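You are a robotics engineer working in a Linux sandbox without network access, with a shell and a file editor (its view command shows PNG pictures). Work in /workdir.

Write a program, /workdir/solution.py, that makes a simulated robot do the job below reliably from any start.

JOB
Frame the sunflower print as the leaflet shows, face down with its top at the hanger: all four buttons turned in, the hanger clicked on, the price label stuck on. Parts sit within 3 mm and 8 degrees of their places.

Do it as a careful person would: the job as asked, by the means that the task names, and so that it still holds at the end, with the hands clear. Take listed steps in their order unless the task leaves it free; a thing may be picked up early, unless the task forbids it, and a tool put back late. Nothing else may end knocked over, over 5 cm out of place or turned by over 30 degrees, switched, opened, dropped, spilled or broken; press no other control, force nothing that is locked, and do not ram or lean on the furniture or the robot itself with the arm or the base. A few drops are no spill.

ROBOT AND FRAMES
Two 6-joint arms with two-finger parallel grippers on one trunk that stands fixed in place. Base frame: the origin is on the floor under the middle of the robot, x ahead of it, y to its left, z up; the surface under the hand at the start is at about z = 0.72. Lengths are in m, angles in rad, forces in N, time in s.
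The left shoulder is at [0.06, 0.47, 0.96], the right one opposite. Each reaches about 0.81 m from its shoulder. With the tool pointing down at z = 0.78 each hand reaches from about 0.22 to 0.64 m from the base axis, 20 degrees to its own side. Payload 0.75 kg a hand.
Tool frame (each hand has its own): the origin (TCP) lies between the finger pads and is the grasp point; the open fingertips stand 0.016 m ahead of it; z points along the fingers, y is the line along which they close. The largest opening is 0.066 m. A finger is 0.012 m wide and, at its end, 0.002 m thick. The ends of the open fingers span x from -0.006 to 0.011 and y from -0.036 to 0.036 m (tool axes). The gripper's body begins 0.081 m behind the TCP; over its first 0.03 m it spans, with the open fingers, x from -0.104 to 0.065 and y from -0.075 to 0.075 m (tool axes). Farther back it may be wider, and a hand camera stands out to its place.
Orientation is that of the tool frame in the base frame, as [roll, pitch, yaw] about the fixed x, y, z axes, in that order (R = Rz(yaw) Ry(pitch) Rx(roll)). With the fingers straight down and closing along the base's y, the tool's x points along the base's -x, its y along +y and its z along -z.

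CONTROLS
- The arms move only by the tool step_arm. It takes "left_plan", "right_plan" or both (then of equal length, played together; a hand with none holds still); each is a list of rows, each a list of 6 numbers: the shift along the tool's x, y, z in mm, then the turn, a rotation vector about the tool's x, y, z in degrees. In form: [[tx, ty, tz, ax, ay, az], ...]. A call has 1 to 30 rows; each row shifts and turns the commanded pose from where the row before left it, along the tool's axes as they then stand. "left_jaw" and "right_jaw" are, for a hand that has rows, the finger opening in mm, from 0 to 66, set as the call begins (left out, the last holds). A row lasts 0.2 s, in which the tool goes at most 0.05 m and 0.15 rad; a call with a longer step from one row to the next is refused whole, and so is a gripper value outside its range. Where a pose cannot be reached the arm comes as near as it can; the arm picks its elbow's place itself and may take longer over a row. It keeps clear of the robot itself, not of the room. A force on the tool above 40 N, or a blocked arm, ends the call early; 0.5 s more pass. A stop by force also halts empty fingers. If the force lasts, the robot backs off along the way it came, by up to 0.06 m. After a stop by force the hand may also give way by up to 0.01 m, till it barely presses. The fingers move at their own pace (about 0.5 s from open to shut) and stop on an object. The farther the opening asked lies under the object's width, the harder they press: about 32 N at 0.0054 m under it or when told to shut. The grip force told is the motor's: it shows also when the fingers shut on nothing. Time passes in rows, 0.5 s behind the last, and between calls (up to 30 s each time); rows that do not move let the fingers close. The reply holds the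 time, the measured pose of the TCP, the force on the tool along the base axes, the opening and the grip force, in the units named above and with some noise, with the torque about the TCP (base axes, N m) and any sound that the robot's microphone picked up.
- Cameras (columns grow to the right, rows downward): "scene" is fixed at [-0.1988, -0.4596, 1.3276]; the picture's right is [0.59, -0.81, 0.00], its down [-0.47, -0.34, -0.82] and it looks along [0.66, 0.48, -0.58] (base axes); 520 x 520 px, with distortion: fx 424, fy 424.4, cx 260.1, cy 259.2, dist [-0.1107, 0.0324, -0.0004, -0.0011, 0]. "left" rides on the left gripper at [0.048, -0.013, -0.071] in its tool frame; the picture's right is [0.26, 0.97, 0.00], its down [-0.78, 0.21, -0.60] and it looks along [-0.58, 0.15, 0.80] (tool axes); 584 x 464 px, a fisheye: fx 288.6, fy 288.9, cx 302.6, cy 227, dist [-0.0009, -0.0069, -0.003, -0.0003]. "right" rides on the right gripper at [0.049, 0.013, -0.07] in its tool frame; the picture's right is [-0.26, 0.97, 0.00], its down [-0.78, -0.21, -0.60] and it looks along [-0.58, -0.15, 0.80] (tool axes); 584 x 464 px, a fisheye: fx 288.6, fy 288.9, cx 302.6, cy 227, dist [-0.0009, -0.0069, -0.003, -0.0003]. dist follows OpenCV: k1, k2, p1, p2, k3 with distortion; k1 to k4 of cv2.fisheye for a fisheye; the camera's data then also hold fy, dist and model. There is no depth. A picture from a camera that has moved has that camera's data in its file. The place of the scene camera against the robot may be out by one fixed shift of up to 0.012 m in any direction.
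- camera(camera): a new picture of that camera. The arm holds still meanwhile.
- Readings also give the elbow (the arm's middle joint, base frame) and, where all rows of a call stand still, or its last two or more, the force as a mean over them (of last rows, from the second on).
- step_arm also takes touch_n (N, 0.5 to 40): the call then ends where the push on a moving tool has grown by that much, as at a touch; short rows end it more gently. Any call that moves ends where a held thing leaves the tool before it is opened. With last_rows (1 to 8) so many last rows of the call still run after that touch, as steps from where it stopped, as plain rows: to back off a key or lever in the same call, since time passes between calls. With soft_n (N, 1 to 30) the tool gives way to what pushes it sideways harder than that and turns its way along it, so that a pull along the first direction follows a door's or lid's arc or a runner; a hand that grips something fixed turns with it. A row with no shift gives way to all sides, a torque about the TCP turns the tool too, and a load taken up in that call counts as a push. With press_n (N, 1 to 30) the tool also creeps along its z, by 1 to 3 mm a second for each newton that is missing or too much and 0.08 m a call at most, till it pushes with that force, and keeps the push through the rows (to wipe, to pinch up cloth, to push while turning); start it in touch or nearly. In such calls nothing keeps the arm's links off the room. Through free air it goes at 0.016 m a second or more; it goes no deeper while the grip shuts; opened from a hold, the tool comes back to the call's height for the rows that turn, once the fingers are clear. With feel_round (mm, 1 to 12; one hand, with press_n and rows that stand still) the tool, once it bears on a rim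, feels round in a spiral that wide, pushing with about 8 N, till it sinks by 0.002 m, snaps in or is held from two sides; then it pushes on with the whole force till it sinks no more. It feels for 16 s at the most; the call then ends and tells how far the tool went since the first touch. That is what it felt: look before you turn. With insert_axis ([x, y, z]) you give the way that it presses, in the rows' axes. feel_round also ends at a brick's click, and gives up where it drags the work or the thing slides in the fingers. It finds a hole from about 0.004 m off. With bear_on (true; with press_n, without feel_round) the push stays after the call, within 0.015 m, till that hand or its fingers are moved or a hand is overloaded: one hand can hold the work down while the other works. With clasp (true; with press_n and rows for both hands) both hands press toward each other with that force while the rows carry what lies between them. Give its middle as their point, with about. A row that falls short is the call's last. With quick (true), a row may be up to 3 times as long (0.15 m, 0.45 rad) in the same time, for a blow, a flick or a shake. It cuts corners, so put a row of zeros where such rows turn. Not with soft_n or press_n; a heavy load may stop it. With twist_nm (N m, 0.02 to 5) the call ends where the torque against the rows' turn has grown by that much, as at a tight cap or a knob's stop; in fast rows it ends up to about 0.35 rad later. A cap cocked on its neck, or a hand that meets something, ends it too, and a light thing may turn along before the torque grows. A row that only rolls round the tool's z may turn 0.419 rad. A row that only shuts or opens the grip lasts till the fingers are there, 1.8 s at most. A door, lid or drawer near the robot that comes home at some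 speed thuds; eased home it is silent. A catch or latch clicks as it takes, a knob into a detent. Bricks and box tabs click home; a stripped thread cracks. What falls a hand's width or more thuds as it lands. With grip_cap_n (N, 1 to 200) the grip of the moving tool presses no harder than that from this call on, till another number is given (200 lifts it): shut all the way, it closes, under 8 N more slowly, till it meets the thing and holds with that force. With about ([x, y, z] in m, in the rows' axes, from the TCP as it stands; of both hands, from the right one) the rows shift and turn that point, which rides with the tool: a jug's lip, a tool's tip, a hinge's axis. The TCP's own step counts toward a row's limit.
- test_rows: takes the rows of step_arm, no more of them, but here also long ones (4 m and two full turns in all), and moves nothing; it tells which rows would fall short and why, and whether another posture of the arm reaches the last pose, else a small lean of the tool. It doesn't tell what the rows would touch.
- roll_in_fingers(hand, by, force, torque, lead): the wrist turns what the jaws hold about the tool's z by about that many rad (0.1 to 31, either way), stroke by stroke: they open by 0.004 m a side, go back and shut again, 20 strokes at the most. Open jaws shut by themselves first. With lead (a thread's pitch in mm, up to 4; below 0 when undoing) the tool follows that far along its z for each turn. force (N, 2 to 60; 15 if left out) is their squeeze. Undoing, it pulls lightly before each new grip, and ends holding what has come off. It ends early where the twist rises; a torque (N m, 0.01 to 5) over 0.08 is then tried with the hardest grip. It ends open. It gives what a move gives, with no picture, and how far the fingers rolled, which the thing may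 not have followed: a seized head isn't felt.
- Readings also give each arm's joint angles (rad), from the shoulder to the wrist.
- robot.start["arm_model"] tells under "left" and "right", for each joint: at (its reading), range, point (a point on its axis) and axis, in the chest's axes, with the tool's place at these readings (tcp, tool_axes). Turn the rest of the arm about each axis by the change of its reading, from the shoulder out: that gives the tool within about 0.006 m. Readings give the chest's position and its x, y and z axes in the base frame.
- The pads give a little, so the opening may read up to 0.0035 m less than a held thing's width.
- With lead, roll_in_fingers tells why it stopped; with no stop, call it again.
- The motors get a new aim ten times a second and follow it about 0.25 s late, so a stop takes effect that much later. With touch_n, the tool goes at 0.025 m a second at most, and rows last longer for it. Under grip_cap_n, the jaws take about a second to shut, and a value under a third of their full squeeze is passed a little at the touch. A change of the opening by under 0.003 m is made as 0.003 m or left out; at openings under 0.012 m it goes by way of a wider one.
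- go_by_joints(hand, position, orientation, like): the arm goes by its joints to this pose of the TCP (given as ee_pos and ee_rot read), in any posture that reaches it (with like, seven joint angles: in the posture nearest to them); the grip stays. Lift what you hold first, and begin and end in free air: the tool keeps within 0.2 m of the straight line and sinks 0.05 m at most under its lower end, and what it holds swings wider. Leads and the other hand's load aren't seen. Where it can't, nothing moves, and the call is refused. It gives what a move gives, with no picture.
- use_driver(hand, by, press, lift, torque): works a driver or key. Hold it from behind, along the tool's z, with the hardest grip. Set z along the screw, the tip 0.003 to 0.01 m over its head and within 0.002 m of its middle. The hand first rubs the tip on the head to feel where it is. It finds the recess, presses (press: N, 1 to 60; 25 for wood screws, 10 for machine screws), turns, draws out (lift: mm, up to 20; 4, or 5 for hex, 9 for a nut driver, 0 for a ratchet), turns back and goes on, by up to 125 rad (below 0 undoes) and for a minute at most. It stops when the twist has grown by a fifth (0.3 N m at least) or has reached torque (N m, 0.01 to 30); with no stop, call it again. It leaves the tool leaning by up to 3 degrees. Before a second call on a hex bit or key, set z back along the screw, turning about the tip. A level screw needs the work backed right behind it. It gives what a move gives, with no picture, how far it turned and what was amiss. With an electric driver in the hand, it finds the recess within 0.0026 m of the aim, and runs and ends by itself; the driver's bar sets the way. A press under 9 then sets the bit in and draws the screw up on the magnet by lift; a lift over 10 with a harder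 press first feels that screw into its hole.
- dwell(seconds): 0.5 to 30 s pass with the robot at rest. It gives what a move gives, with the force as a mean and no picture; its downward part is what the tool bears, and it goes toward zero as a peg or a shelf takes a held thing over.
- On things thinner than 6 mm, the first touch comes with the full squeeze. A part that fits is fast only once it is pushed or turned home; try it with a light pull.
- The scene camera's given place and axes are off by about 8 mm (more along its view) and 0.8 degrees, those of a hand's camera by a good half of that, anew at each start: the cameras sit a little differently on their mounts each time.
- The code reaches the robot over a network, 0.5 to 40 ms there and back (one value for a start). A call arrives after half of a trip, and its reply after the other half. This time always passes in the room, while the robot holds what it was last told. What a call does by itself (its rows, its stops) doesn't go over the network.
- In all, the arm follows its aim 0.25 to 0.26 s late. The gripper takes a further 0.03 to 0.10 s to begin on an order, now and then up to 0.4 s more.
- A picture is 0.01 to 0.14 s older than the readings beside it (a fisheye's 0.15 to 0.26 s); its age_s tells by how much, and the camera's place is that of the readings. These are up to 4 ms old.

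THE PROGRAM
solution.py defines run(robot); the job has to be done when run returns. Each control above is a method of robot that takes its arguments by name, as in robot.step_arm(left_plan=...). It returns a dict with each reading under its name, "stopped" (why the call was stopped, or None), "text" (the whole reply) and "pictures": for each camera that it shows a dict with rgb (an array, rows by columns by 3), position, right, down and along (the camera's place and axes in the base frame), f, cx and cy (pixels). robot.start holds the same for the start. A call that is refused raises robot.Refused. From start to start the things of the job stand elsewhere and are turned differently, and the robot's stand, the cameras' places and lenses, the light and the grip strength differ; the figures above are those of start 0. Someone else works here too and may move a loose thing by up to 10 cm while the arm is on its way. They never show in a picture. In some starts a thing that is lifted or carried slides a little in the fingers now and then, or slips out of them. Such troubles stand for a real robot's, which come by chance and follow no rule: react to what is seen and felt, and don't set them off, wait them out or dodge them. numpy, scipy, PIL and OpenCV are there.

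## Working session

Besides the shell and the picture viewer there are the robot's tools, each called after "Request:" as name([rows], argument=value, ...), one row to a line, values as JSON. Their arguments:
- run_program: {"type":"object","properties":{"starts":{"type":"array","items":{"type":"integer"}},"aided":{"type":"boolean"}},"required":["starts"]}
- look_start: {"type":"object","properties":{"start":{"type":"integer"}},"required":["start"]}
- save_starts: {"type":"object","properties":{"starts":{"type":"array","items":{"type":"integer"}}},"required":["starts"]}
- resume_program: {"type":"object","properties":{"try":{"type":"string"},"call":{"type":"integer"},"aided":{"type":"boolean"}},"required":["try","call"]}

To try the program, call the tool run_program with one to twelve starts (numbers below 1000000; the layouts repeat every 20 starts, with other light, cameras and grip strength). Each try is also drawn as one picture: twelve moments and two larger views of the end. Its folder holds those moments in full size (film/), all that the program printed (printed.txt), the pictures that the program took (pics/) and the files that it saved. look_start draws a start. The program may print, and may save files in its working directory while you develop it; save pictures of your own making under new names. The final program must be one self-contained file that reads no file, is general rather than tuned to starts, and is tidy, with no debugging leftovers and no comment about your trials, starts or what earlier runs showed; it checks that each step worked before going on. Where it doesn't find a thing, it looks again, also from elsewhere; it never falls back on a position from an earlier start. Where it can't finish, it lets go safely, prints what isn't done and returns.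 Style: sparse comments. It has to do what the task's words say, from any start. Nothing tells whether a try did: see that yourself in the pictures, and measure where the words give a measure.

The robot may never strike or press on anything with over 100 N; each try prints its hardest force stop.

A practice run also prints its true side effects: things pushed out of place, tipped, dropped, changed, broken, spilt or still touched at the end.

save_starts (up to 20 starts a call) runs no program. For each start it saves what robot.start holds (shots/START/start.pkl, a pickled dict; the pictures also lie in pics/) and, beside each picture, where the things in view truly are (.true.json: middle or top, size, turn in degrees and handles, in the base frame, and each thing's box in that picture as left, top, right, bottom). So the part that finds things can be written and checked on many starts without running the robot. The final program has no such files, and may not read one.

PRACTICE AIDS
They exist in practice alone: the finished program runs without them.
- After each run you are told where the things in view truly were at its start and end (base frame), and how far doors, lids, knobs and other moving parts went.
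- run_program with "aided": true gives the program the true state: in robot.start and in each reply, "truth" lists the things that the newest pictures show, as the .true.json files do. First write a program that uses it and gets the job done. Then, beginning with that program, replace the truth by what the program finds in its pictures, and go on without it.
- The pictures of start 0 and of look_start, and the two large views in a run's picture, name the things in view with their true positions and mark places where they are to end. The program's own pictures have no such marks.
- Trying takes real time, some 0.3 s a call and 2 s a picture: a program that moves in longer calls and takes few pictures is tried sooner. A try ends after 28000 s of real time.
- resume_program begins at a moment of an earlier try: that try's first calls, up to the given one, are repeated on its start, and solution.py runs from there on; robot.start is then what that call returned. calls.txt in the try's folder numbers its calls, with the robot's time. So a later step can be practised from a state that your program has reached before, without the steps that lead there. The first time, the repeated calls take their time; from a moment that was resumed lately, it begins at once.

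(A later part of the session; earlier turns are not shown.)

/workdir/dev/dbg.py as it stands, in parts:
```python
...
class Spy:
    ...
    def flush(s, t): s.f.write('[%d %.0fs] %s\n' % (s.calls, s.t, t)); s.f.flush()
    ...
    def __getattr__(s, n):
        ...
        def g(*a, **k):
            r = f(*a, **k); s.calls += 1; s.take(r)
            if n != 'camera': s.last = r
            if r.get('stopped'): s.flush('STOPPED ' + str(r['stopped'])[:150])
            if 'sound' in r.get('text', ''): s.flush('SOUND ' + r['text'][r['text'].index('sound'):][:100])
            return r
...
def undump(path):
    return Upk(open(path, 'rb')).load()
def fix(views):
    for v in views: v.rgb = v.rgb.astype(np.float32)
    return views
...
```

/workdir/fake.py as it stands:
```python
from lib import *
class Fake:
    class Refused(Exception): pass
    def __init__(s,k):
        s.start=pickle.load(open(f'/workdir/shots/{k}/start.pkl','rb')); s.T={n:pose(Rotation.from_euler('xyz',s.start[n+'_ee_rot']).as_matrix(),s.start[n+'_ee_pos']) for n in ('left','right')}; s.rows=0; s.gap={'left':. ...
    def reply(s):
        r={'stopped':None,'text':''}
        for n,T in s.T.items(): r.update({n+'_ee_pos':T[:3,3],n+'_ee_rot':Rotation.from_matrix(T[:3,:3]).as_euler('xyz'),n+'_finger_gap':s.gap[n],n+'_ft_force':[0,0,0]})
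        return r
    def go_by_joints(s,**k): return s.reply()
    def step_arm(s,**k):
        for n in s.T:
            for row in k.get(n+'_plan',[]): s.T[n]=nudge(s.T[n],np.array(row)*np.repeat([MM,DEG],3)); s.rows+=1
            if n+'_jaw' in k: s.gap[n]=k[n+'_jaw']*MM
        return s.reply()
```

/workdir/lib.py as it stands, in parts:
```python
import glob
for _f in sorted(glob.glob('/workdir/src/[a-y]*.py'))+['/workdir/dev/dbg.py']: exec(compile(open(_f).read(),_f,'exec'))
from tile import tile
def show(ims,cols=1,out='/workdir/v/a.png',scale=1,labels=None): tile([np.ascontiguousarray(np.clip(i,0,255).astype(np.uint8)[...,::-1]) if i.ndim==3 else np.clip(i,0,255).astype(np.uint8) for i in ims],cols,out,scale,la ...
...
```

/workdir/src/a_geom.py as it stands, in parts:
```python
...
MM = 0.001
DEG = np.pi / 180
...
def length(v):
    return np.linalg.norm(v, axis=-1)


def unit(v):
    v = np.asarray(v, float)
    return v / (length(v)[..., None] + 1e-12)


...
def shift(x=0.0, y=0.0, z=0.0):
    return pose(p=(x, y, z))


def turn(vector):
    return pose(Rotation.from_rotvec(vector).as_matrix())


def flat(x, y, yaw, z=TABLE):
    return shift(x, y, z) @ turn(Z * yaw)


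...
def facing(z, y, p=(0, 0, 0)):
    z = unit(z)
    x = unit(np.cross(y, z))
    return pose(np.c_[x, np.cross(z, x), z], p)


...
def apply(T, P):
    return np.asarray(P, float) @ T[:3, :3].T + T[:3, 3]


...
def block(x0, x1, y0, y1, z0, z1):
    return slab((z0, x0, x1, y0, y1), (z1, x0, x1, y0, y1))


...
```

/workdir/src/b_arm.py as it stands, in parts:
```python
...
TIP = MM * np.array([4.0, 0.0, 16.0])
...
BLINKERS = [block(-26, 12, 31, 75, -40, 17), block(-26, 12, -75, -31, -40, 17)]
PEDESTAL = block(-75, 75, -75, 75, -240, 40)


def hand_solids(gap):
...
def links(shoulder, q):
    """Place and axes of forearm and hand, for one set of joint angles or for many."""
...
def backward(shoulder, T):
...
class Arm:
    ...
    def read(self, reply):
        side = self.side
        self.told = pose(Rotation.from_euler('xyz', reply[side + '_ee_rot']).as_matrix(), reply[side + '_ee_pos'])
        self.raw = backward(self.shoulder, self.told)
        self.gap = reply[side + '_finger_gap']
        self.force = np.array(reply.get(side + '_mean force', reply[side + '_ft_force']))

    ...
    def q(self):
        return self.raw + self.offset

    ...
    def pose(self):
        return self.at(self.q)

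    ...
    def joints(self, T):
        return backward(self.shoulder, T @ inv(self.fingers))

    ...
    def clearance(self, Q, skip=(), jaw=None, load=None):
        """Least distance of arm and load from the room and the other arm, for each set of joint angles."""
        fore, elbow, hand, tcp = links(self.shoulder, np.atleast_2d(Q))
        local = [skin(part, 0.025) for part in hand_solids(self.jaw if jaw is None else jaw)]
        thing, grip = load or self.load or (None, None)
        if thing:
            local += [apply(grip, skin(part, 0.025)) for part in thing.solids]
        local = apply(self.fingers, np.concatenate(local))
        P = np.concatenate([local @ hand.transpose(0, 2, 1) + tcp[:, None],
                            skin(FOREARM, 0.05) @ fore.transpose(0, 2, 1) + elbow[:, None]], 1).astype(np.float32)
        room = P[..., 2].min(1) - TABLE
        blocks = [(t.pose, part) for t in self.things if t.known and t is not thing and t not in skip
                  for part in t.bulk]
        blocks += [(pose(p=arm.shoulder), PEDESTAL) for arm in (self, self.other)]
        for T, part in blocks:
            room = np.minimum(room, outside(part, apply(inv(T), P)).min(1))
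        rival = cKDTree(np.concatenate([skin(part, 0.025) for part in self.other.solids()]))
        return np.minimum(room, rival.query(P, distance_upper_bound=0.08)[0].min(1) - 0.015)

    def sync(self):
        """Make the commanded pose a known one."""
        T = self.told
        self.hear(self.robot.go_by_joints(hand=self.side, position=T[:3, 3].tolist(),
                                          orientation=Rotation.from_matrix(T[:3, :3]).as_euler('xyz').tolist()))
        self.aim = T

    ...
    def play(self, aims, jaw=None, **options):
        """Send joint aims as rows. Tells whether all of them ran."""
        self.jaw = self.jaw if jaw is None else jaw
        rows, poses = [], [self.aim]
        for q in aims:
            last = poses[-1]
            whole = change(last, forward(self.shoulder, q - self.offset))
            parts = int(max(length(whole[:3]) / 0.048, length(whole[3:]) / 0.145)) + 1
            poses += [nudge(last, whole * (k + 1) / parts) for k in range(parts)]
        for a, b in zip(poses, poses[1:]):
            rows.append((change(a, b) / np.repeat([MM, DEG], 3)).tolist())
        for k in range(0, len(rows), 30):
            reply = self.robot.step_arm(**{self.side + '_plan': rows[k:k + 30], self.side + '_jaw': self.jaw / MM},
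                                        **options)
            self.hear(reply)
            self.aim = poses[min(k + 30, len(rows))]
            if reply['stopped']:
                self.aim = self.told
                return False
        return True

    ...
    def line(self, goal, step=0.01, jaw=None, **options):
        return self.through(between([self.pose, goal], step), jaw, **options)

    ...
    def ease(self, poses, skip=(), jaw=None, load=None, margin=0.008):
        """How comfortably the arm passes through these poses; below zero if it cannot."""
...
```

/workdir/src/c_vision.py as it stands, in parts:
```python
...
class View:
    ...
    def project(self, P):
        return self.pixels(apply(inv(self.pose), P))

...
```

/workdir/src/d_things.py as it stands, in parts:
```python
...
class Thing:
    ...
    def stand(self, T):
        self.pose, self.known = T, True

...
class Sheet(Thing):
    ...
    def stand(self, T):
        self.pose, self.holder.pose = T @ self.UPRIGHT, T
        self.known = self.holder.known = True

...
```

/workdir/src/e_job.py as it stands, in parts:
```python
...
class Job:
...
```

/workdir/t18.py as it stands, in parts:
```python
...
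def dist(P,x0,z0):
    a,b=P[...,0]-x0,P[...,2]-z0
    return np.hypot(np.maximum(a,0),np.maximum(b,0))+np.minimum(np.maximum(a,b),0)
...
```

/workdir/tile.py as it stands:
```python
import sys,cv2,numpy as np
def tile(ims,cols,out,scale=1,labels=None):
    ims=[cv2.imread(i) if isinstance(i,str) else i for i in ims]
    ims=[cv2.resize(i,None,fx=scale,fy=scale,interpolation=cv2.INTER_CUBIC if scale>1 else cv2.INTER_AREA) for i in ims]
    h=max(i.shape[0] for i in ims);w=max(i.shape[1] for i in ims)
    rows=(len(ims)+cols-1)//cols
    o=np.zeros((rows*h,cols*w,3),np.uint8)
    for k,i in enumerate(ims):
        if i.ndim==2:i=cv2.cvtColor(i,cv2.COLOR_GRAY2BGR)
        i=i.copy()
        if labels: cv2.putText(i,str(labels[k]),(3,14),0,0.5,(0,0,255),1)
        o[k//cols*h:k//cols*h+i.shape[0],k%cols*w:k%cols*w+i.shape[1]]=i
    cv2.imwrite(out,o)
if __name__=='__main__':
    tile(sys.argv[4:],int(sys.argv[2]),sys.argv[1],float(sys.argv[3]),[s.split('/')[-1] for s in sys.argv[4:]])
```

View /workdir/v/a.png

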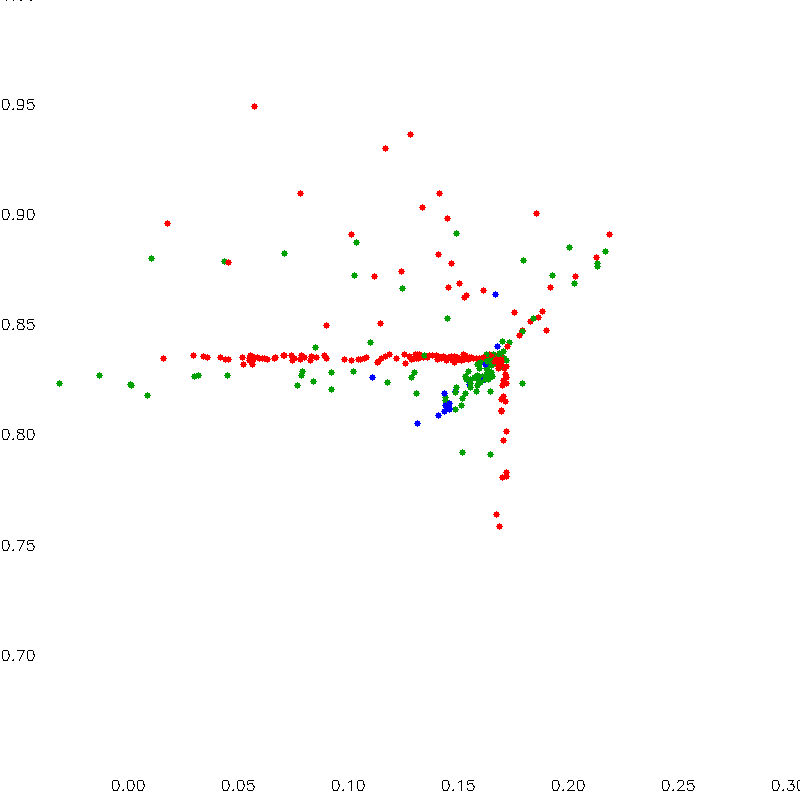

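```bash
cd /workdir && cat >> t18.py <<'EOF'
d=dist(W,0.172,0.836).min(1)
for (side,T,_),P,dd in zip(S,W,d):
    if dd>0.004:
        sh=np.array([0.06,0.47*(1 if side=='left' else -1),0.96]); q=backward(sh,T)
        Pl=P[P[:,2]<1.0]-sh; k=length(Pl[:,:2]).argmin(); kb=np.abs(Pl[:,:2]).max(1).argmin()
        el=links(sh,q)[1]; u=unit(el-sh); s=np.clip((P-sh)@u,0,.3); du=length(P-sh-s[:,None]*u).min()
        print(side[0],'%.3f'%dd,'r %.3f'%length(Pl[k,:2]),Pl[k].round(3),'box %.3f'%np.abs(Pl[kb,:2]).max(),'upper %.3f'%du,q.round(1))
EOF
python t18.py | head -50
```

```text
322
[ 0.2536  0.915  -0.0775] [-0.0298 -0.0157 -0.0019 -0.0002  0.0019  0.0468  0.114 ]
l 0.006 r 0.218 [ 0.125 -0.179 -0.119] box 0.178 upper 0.201 [-1.   0.8  1.7  0.2  1.8  0.7]
l 0.029 r 0.067 [ 0.03  -0.06  -0.023] box 0.060 upper 0.070 [-1.6 -0.2  2.7  0.7  1.2 -2.2]
l 0.004 r 0.254 [ 0.173 -0.186 -0.024] box 0.186 upper 0.224 [-0.9  0.4  2.3 -1.4  0.4  2.3]
l 0.059 r 0.068 [ 0.061 -0.031  0.038] box 0.061 upper 0.073 [-0.4 -0.5  2.6  0.2  1.2  0.8]
l 0.046 r 0.054 [ 0.002 -0.054  0.033] box 0.054 upper 0.052 [-1.9 -0.1  2.7  0.6  1.6  1.2]
l 0.011 r 0.073 [ 0.07   0.022 -0.038] box 0.070 upper 0.082 [ 0.8  0.4  2.8 -1.3  1.6  1. ]
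l 0.052 r 0.096 [ 0.062 -0.074 -0.03 ] box 0.070 upper 0.095 [-0.3  0.1  2.5 -0.5  1.6 -0.4]
l 0.023 r 0.084 [ 0.047 -0.069  0.005] box 0.069 upper 0.084 [-1.  -0.3  2.6  0.2  1.1 -2.2]
l 0.044 r 0.091 [ 0.049 -0.077  0.039] box 0.067 upper 0.093 [-1.  -0.4  2.5 -0.   1.3  1.7]
l 0.005 r 0.136 [ 0.064 -0.12  -0.032] box 0.112 upper 0.139 [-1.2 -0.1  2.6  0.6  0.6 -1.8]
l 0.007 r 0.428 [ 0.168 -0.393 -0.077] box 0.360 upper 0.251 [-1.   0.9  1.2 -0.5  1.4 -1.8]
l 0.008 r 0.282 [ 0.081 -0.27  -0.086] box 0.242 upper 0.216 [-1.1  0.6  1.7 -0.2  1.7 -2.1]
l 0.035 r 0.066 [ 0.034 -0.056 -0.005] box 0.054 upper 0.066 [-0.8 -0.4  2.8 -1.1  0.7 -1.7]
l 0.008 r 0.096 [ 0.069 -0.067 -0.001] box 0.069 upper 0.095 [-1.2 -0.1  2.7  0.8  1.1  0.5]
l 0.008 r 0.113 [ 0.099 -0.054 -0.05 ] box 0.099 upper 0.122 [-0.3  0.1  2.5 -0.6  1.  -2.1]
l 0.006 r 0.248 [ 0.135 -0.208 -0.05 ] box 0.180 upper 0.227 [-0.7  0.3  2.1 -0.7  1.   1.5]
l 0.019 r 0.075 [ 0.071 -0.023  0.035] box 0.061 upper 0.080 [-0.6 -0.4  2.9 -1.4  0.7 -0.7]
l 0.004 r 0.128 [ 0.118 -0.05  -0.131] box 0.108 upper 0.148 [-0.8  0.4  2.3  0.3  1.3  0.8]
l 0.008 r 0.128 [ 0.125 -0.028 -0.108] box 0.120 upper 0.153 [ 0.1  0.6  2.4 -0.9  1.3 -0.7]
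l 0.007 r 0.190 [ 0.143 -0.125 -0.111] box 0.140 upper 0.200 [-0.3  0.6  2.3 -1.   1.2 -0.2]
l 0.041 r 0.070 [ 0.038 -0.058 -0.031] box 0.052 upper 0.073 [-0.4 -0.1  2.5 -0.3  1.6  1.9]
l 0.005 r 0.145 [ 0.126 -0.071 -0.039] box 0.108 upper 0.136 [-0.2  0.5  2.3 -0.7  1.6  1.9]
l 0.058 r 0.038 [ 0.036 -0.01   0.016] box 0.035 upper 0.035 [ 0.4 -0.   2.9 -1.2  1.7  0.8]
l 0.030 r 0.085 [ 0.08   0.029 -0.062] box 0.080 upper 0.098 [ 0.8  0.1  2.8 -1.4  1.6 -0.9]
l 0.115 r 0.056 [ 0.043 -0.035  0.033] box 0.043 upper 0.063 [-1.9 -0.8  2.5  0.2  1.7 -1.1]
l 0.008 r 0.318 [ 0.16  -0.275 -0.055] box 0.268 upper 0.246 [-1.   0.5  1.7 -0.3  1.3 -0.6]
l 0.008 r 0.129 [ 0.122 -0.043 -0.13 ] box 0.120 upper 0.174 [-0.4  0.8  2.   0.   1.7  1.4]
l 0.008 r 0.169 [ 0.12  -0.119 -0.176] box 0.120 upper 0.203 [-0.7  0.7  2.  -0.1  1.4 -1. ]
l 0.007 r 0.224 [ 0.174 -0.141 -0.117] box 0.160 upper 0.205 [-0.5  0.5  2.2 -0.8  1.2  0.9]
l 0.054 r 0.059 [ 0.02  -0.055 -0.01 ] box 0.055 upper 0.060 [-1.  -0.5  2.8 -1.2  0.7 -1.6]
l 0.063 r 0.049 [ 0.038 -0.031  0.016] box 0.038 upper 0.050 [-0.2 -0.3  2.7 -0.7  1.5 -0.2]
l 0.005 r 0.118 [ 0.085 -0.081 -0.079] box 0.085 upper 0.120 [-1.3  0.1  2.6  1.   1.2 -1. ]
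l 0.045 r 0.067 [ 0.026 -0.061 -0.003] box 0.061 upper 0.067 [-1.9 -0.5  2.9  1.1  1.1  0.8]
l 0.005 r 0.215 [ 0.065 -0.204 -0.012] box 0.200 upper 0.211 [-1.3  0.1  2.3  0.4  0.7 -1.6]
l 0.065 r 0.061 [ 0.041 -0.045 -0.019] box 0.045 upper 0.063 [-0.9 -0.3  2.5  0.1  1.6 -2.1]
l 0.004 r 0.157 [ 0.078 -0.137  0.032] box 0.121 upper 0.149 [-0.9 -0.   2.6 -2.   0.3  0.6]
l 0.007 r 0.304 [ 0.104 -0.286 -0.072] box 0.258 upper 0.249 [-1.2  0.5  1.9  1.   0.9  1.6]
l 0.039 r 0.050 [ 0.005 -0.05  -0.025] box 0.050 upper 0.054 [-2.  -0.   2.9  1.2  1.5 -1.2]
l 0.006 r 0.107 [ 0.015 -0.106 -0.03 ] box 0.106 upper 0.103 [-2.   0.2  2.7  1.3  1.6  0.4]
l 0.033 r 0.054 [ 0.027 -0.046 -0.006] box 0.046 upper 0.054 [-0.1  0.   2.9 -1.3  1.5  0.9]
l 0.007 r 0.327 [ 0.16  -0.285 -0.107] box 0.259 upper 0.254 [-0.8  0.7  1.8 -1.   1.4  0.2]
l 0.005 r 0.247 [ 0.095 -0.228 -0.083] box 0.224 upper 0.217 [-1.2  0.4  1.9  0.   1.5  1.6]
l 0.048 r 0.074 [ 0.074 -0.    -0.03 ] box 0.074 upper 0.080 [ 0.3 -0.4  2.9 -1.5  0.6 -1.3]
l 0.064 r 0.062 [ 0.054 -0.031 -0.014] box 0.053 upper 0.063 [ 0.1  0.1  2.5 -0.3  1.8 -0.6]
l 0.033 r 0.087 [ 0.035 -0.079  0.004] box 0.065 upper 0.087 [-1.2 -0.3  2.6  0.4  1.2  1.2]
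l 0.008 r 0.329 [ 0.179 -0.276 -0.116] box 0.267 upper 0.239 [-0.8  0.8  1.6 -0.7  1.6  1.7]
l 0.012 r 0.183 [ 0.115 -0.142 -0.009] box 0.142 upper 0.174 [-0.9  0.2  2.6  2.3  0.5  0.1]
l 0.006 r 0.172 [ 0.111 -0.131 -0.081] box 0.123 upper 0.184 [-0.8  0.2  2.4  0.2  0.8  1.5]Exception ignored on flushing sys.stdout:
BrokenPipeError: [Errno 32] Broken pipe
```

```bash
cd /workdir && python - <<'EOF'
s=open('src/b_arm.py').read()
s=s.replace("PEDESTAL = block(-75, 75, -75, 75, -240, 40)\n","PEDESTAL = block(-75, 75, -75, 75, -240, 40)\nDECK = block(-400, 168, -700, 700, 600, 832)\n")
s=s.replace("for arm in (self, self.other)]\n","for arm in (self, self.other)] + [(shift(), DECK)]\n")
s=s.replace('''            if reply['stopped']:
                self.aim = self.told
                return False
''','''            if reply['stopped'] or 'out of reach' in reply['text']:
                self.sync()
                return False
''')
open('src/b_arm.py','w').write(s)
s=open('dev/dbg.py').read()
s=s.replace("            if 'sound' in r","            if 'out of reach' in r.get('text', '') and n != 'test_rows': s.flush('SHORT ' + r['text'][r['text'].index('out of reach'):][:150])\n            if 'sound' in r")
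open('dev/dbg.py','w').write(s)
EOF
cat > t17.py <<'EOF'
from lib import *
K=undump('runs/026_start15/kept.pkl'); V=fix([k[0] for k in K])[-11:]
def rect(v,T,z,k=14,w=28,h=17):
    xs=np.arange(-w*k,w*k)/k*MM; ys=-np.arange(-h*k,h*k)/k*MM
    P=apply(T,np.stack(np.broadcast_arrays(xs[None],ys[:,None],z),-1))
    im=cv2.remap(v.rgb,v.project(P).astype(np.float32),None,cv2.INTER_CUBIC)
    for x in range(-25,26,5): cv2.line(im,((x+w)*k,0),((x+w)*k,12 if x else 40),(0,0,255),1)
    for y in range(-15,16,5): cv2.line(im,(0,(h-y)*k),(12 if y else 40,(h-y)*k),(0,0,255),1)
    return im
T=flat(0.322,0.352,114*DEG)
show([rect(V[0],T,0.010),rect(V[0],T,0.005),rect(V[1],T,0.010),rect(V[5],T,0.010)],2)
for v in V[:1]:
    im=rect(v,T,0.010); 
    print(im[17*14-100:17*14+130:6,28*14].round(0).tolist())
EOF
python t17.py
```

```text
[[190.0, 161.0, 105.0], [186.0, 158.0, 103.0], [180.0, 152.0, 100.0], [178.0, 151.0, 98.0], [176.0, 148.0, 97.0], [171.0, 145.0, 95.0], [171.0, 145.0, 96.0], [171.0, 145.0, 96.0], [171.0, 143.0, 91.0], [167.0, 135.0, 74.0], [181.0, 145.0, 64.0], [201.0, 163.0, 71.0], [168.0, 134.0, 52.0], [101.0, 74.0, 16.0], [74.0, 51.0, 13.0], [74.0, 54.0, 23.0], [70.0, 52.0, 22.0], [71.0, 54.0, 29.0], [75.0, 62.0, 39.0], [77.0, 64.0, 42.0], [76.0, 64.0, 43.0], [79.0, 65.0, 46.0], [81.0, 68.0, 48.0], [87.0, 73.0, 52.0], [89.0, 76.0, 53.0], [90.0, 77.0, 55.0], [93.0, 80.0, 57.0], [97.0, 83.0, 60.0], [96.0, 83.0, 61.0], [91.0, 79.0, 57.0], [87.0, 73.0, 47.0], [104.0, 83.0, 40.0], [156.0, 124.0, 53.0], [183.0, 144.0, 59.0], [156.0, 120.0, 42.0], [124.0, 91.0, 30.0], [124.0, 91.0, 43.0], [129.0, 100.0, 57.0], [131.0, 105.0, 65.0]]
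```

View /workdir/v/a.png

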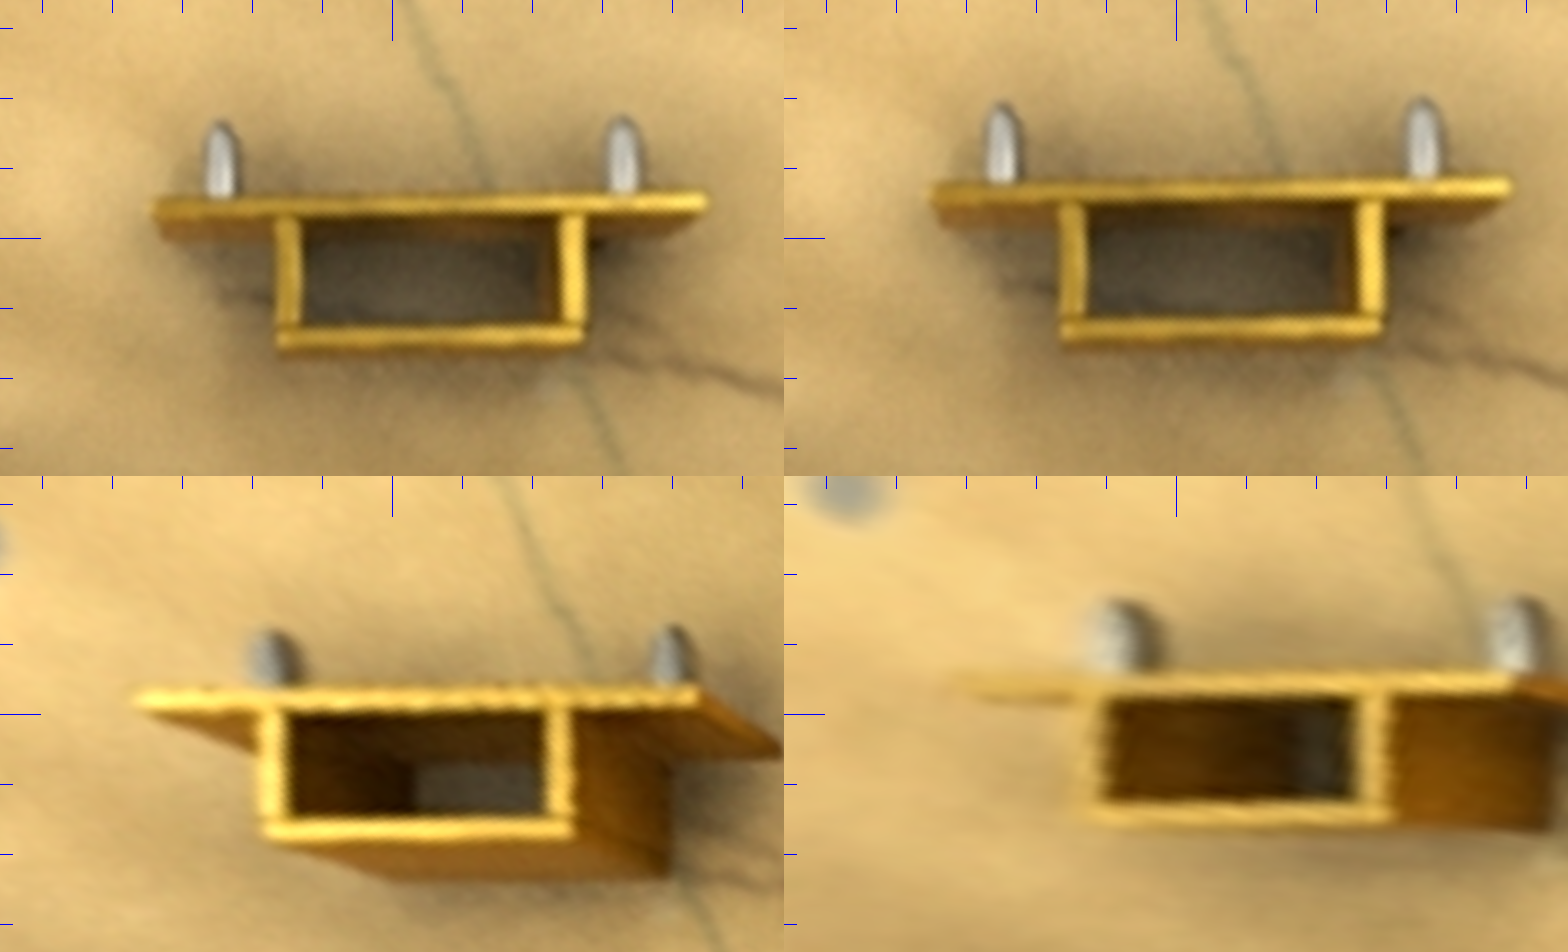

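```bash
cd /workdir && cat > t19.py <<'EOF'
from fake import *
job=Job(Fake(15)); job.unseen.known=False
for a in job.arms: a.raw=a.joints(facing(-Z, Y, (0.3, 0.38 * a.sign, 0.99)))
arm=job.left
def hold(lean,half):
    # hanger axes: lean from +z toward +y
    w=np.array([0,np.sin(lean*DEG),np.cos(lean*DEG)])
    return facing(-w,X*half,MM*np.array([0,0.5,7]))@shift(*-TIP)
for fx,fy,fyaw in ((.435,0,-80),(.435,0,-90),(.435,0,-110),(.435,0,-130),(.46,0.03,-90),(.46,0.03,-120),(.43,0.0,-150),(.40,0.03,-180)):
    job.frame.stand(flat(fx,fy,fyaw*DEG)); out=[]
    for flip in (0,180):
        seat=job.frame.pose@shift(0,-.0916,.0162)@turn(Z*flip*DEG)
        for half in (1,-1):
            out.append(' '.join('%5.2f'%arm.ease([shift(z=h)@seat@hold(lean,half) for h in (0,.03)],[job.frame],0.03,margin=0.004) for lean in (40,45,50)))
    print(fx,fy,fyaw,' | '.join(out))
job.frame.known=False
for x,y in ((.3,.2),(.35,.2),(.4,.2),(.35,.12),(.42,.15),(.3,.33)):
  for half in (1,-1):
    print(x,y,half,' '.join('%5.2f'%arm.ease([shift(z=h)@flat(x,y,yaw*DEG,0.725)@turn(X*np.pi/2)@hold(45+5*half*0,half) for h in (0,.03)],[],0.035,margin=0.0) for yaw in range(-180,180,30)))
EOF
python t19.py
```

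```text
0.435 0 -80 -1.00 -1.00 -1.00 | -1.00 -1.00 -1.00 |  0.41  0.36  0.25 | -0.02 -0.02 -0.03
0.435 0 -90 -1.00 -1.00 -1.00 | -1.00 -1.00 -1.00 |  0.52  0.50  0.42 | -0.02 -0.02 -0.03
0.435 0 -110 -1.00 -1.00 -1.00 | -1.00 -1.00 -1.00 |  0.50  0.54  0.59 | -0.01 -0.02 -0.02
0.435 0 -130 -1.00 -1.00 -1.00 | -1.00 -1.00 -1.00 | -1.00  0.29  0.36 | -1.00  0.25 -0.00
0.46 0.03 -90 -1.00 -1.00 -1.00 | -1.00 -1.00 -1.00 |  0.57  0.55  0.52 |  0.43  0.34 -0.00
0.46 0.03 -120 -1.00 -1.00 -1.00 | -1.00 -1.00 -1.00 |  0.29  0.36  0.46 |  0.30  0.32 -0.00
0.43 0.0 -150 -1.00 -1.00 -1.00 | -1.00 -1.00 -1.00 | -1.00  0.26  0.27 | -1.00  0.23 -0.00
0.4 0.03 -180 -1.00 -1.00 -1.00 | -1.00 -1.00 -1.00 |  0.59  0.64  0.66 |  0.59  0.59 -0.00
0.3 0.2 1 -0.00 -0.00 -0.06 -0.07 -0.06 -0.00 -0.00 -0.00 -0.00 -0.00 -0.00 -0.00
0.3 0.2 -1  0.09 -1.00 -1.00 -0.03 -0.03  0.36  0.22 -1.00  0.03  0.26  0.39  0.36
0.35 0.2 1 -0.00 -0.00 -0.01 -0.02 -0.01 -0.00 -0.00 -0.00 -0.00 -0.00 -0.00 -0.00
0.35 0.2 -1  0.28 -1.00 -1.00  0.24  0.46  0.32  0.18  0.05 -1.00  0.16  0.30  0.44
0.4 0.2 1 -0.00 -0.00 -0.00 -0.00 -0.00 -0.00 -0.00 -1.00 -1.00 -1.00 -0.00 -0.00
0.4 0.2 -1  0.47  0.10 -1.00  0.33  0.42  0.26  0.08 -1.00 -1.00 -1.00  0.18  0.36
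0.35 0.12 1 -0.00 -0.00 -0.01 -0.02 -0.01 -0.00 -1.00 -1.00 -1.00 -1.00 -0.00 -0.00
0.35 0.12 -1  0.40 -1.00  0.15  0.47  0.32  0.13 -1.00 -1.00 -1.00 -1.00  0.21  0.38
0.42 0.15 1 -0.00 -0.00 -0.00 -0.00 -0.00 -0.00 -1.00 -1.00 -1.00 -1.00 -0.00 -0.00
0.42 0.15 -1  0.44  0.21  0.09  0.41  0.32  0.11 -1.00 -1.00 -1.00 -1.00  0.06  0.28
0.3 0.33 1 -0.00 -0.00 -1.00 -0.07 -0.06 -0.00 -0.00 -0.00 -0.00 -0.00 -0.00 -0.00
0.3 0.33 -1 -1.00 -1.00 -1.00 -1.00 -1.00  0.20  0.18  0.05 -1.00  0.05  0.18  0.20
```

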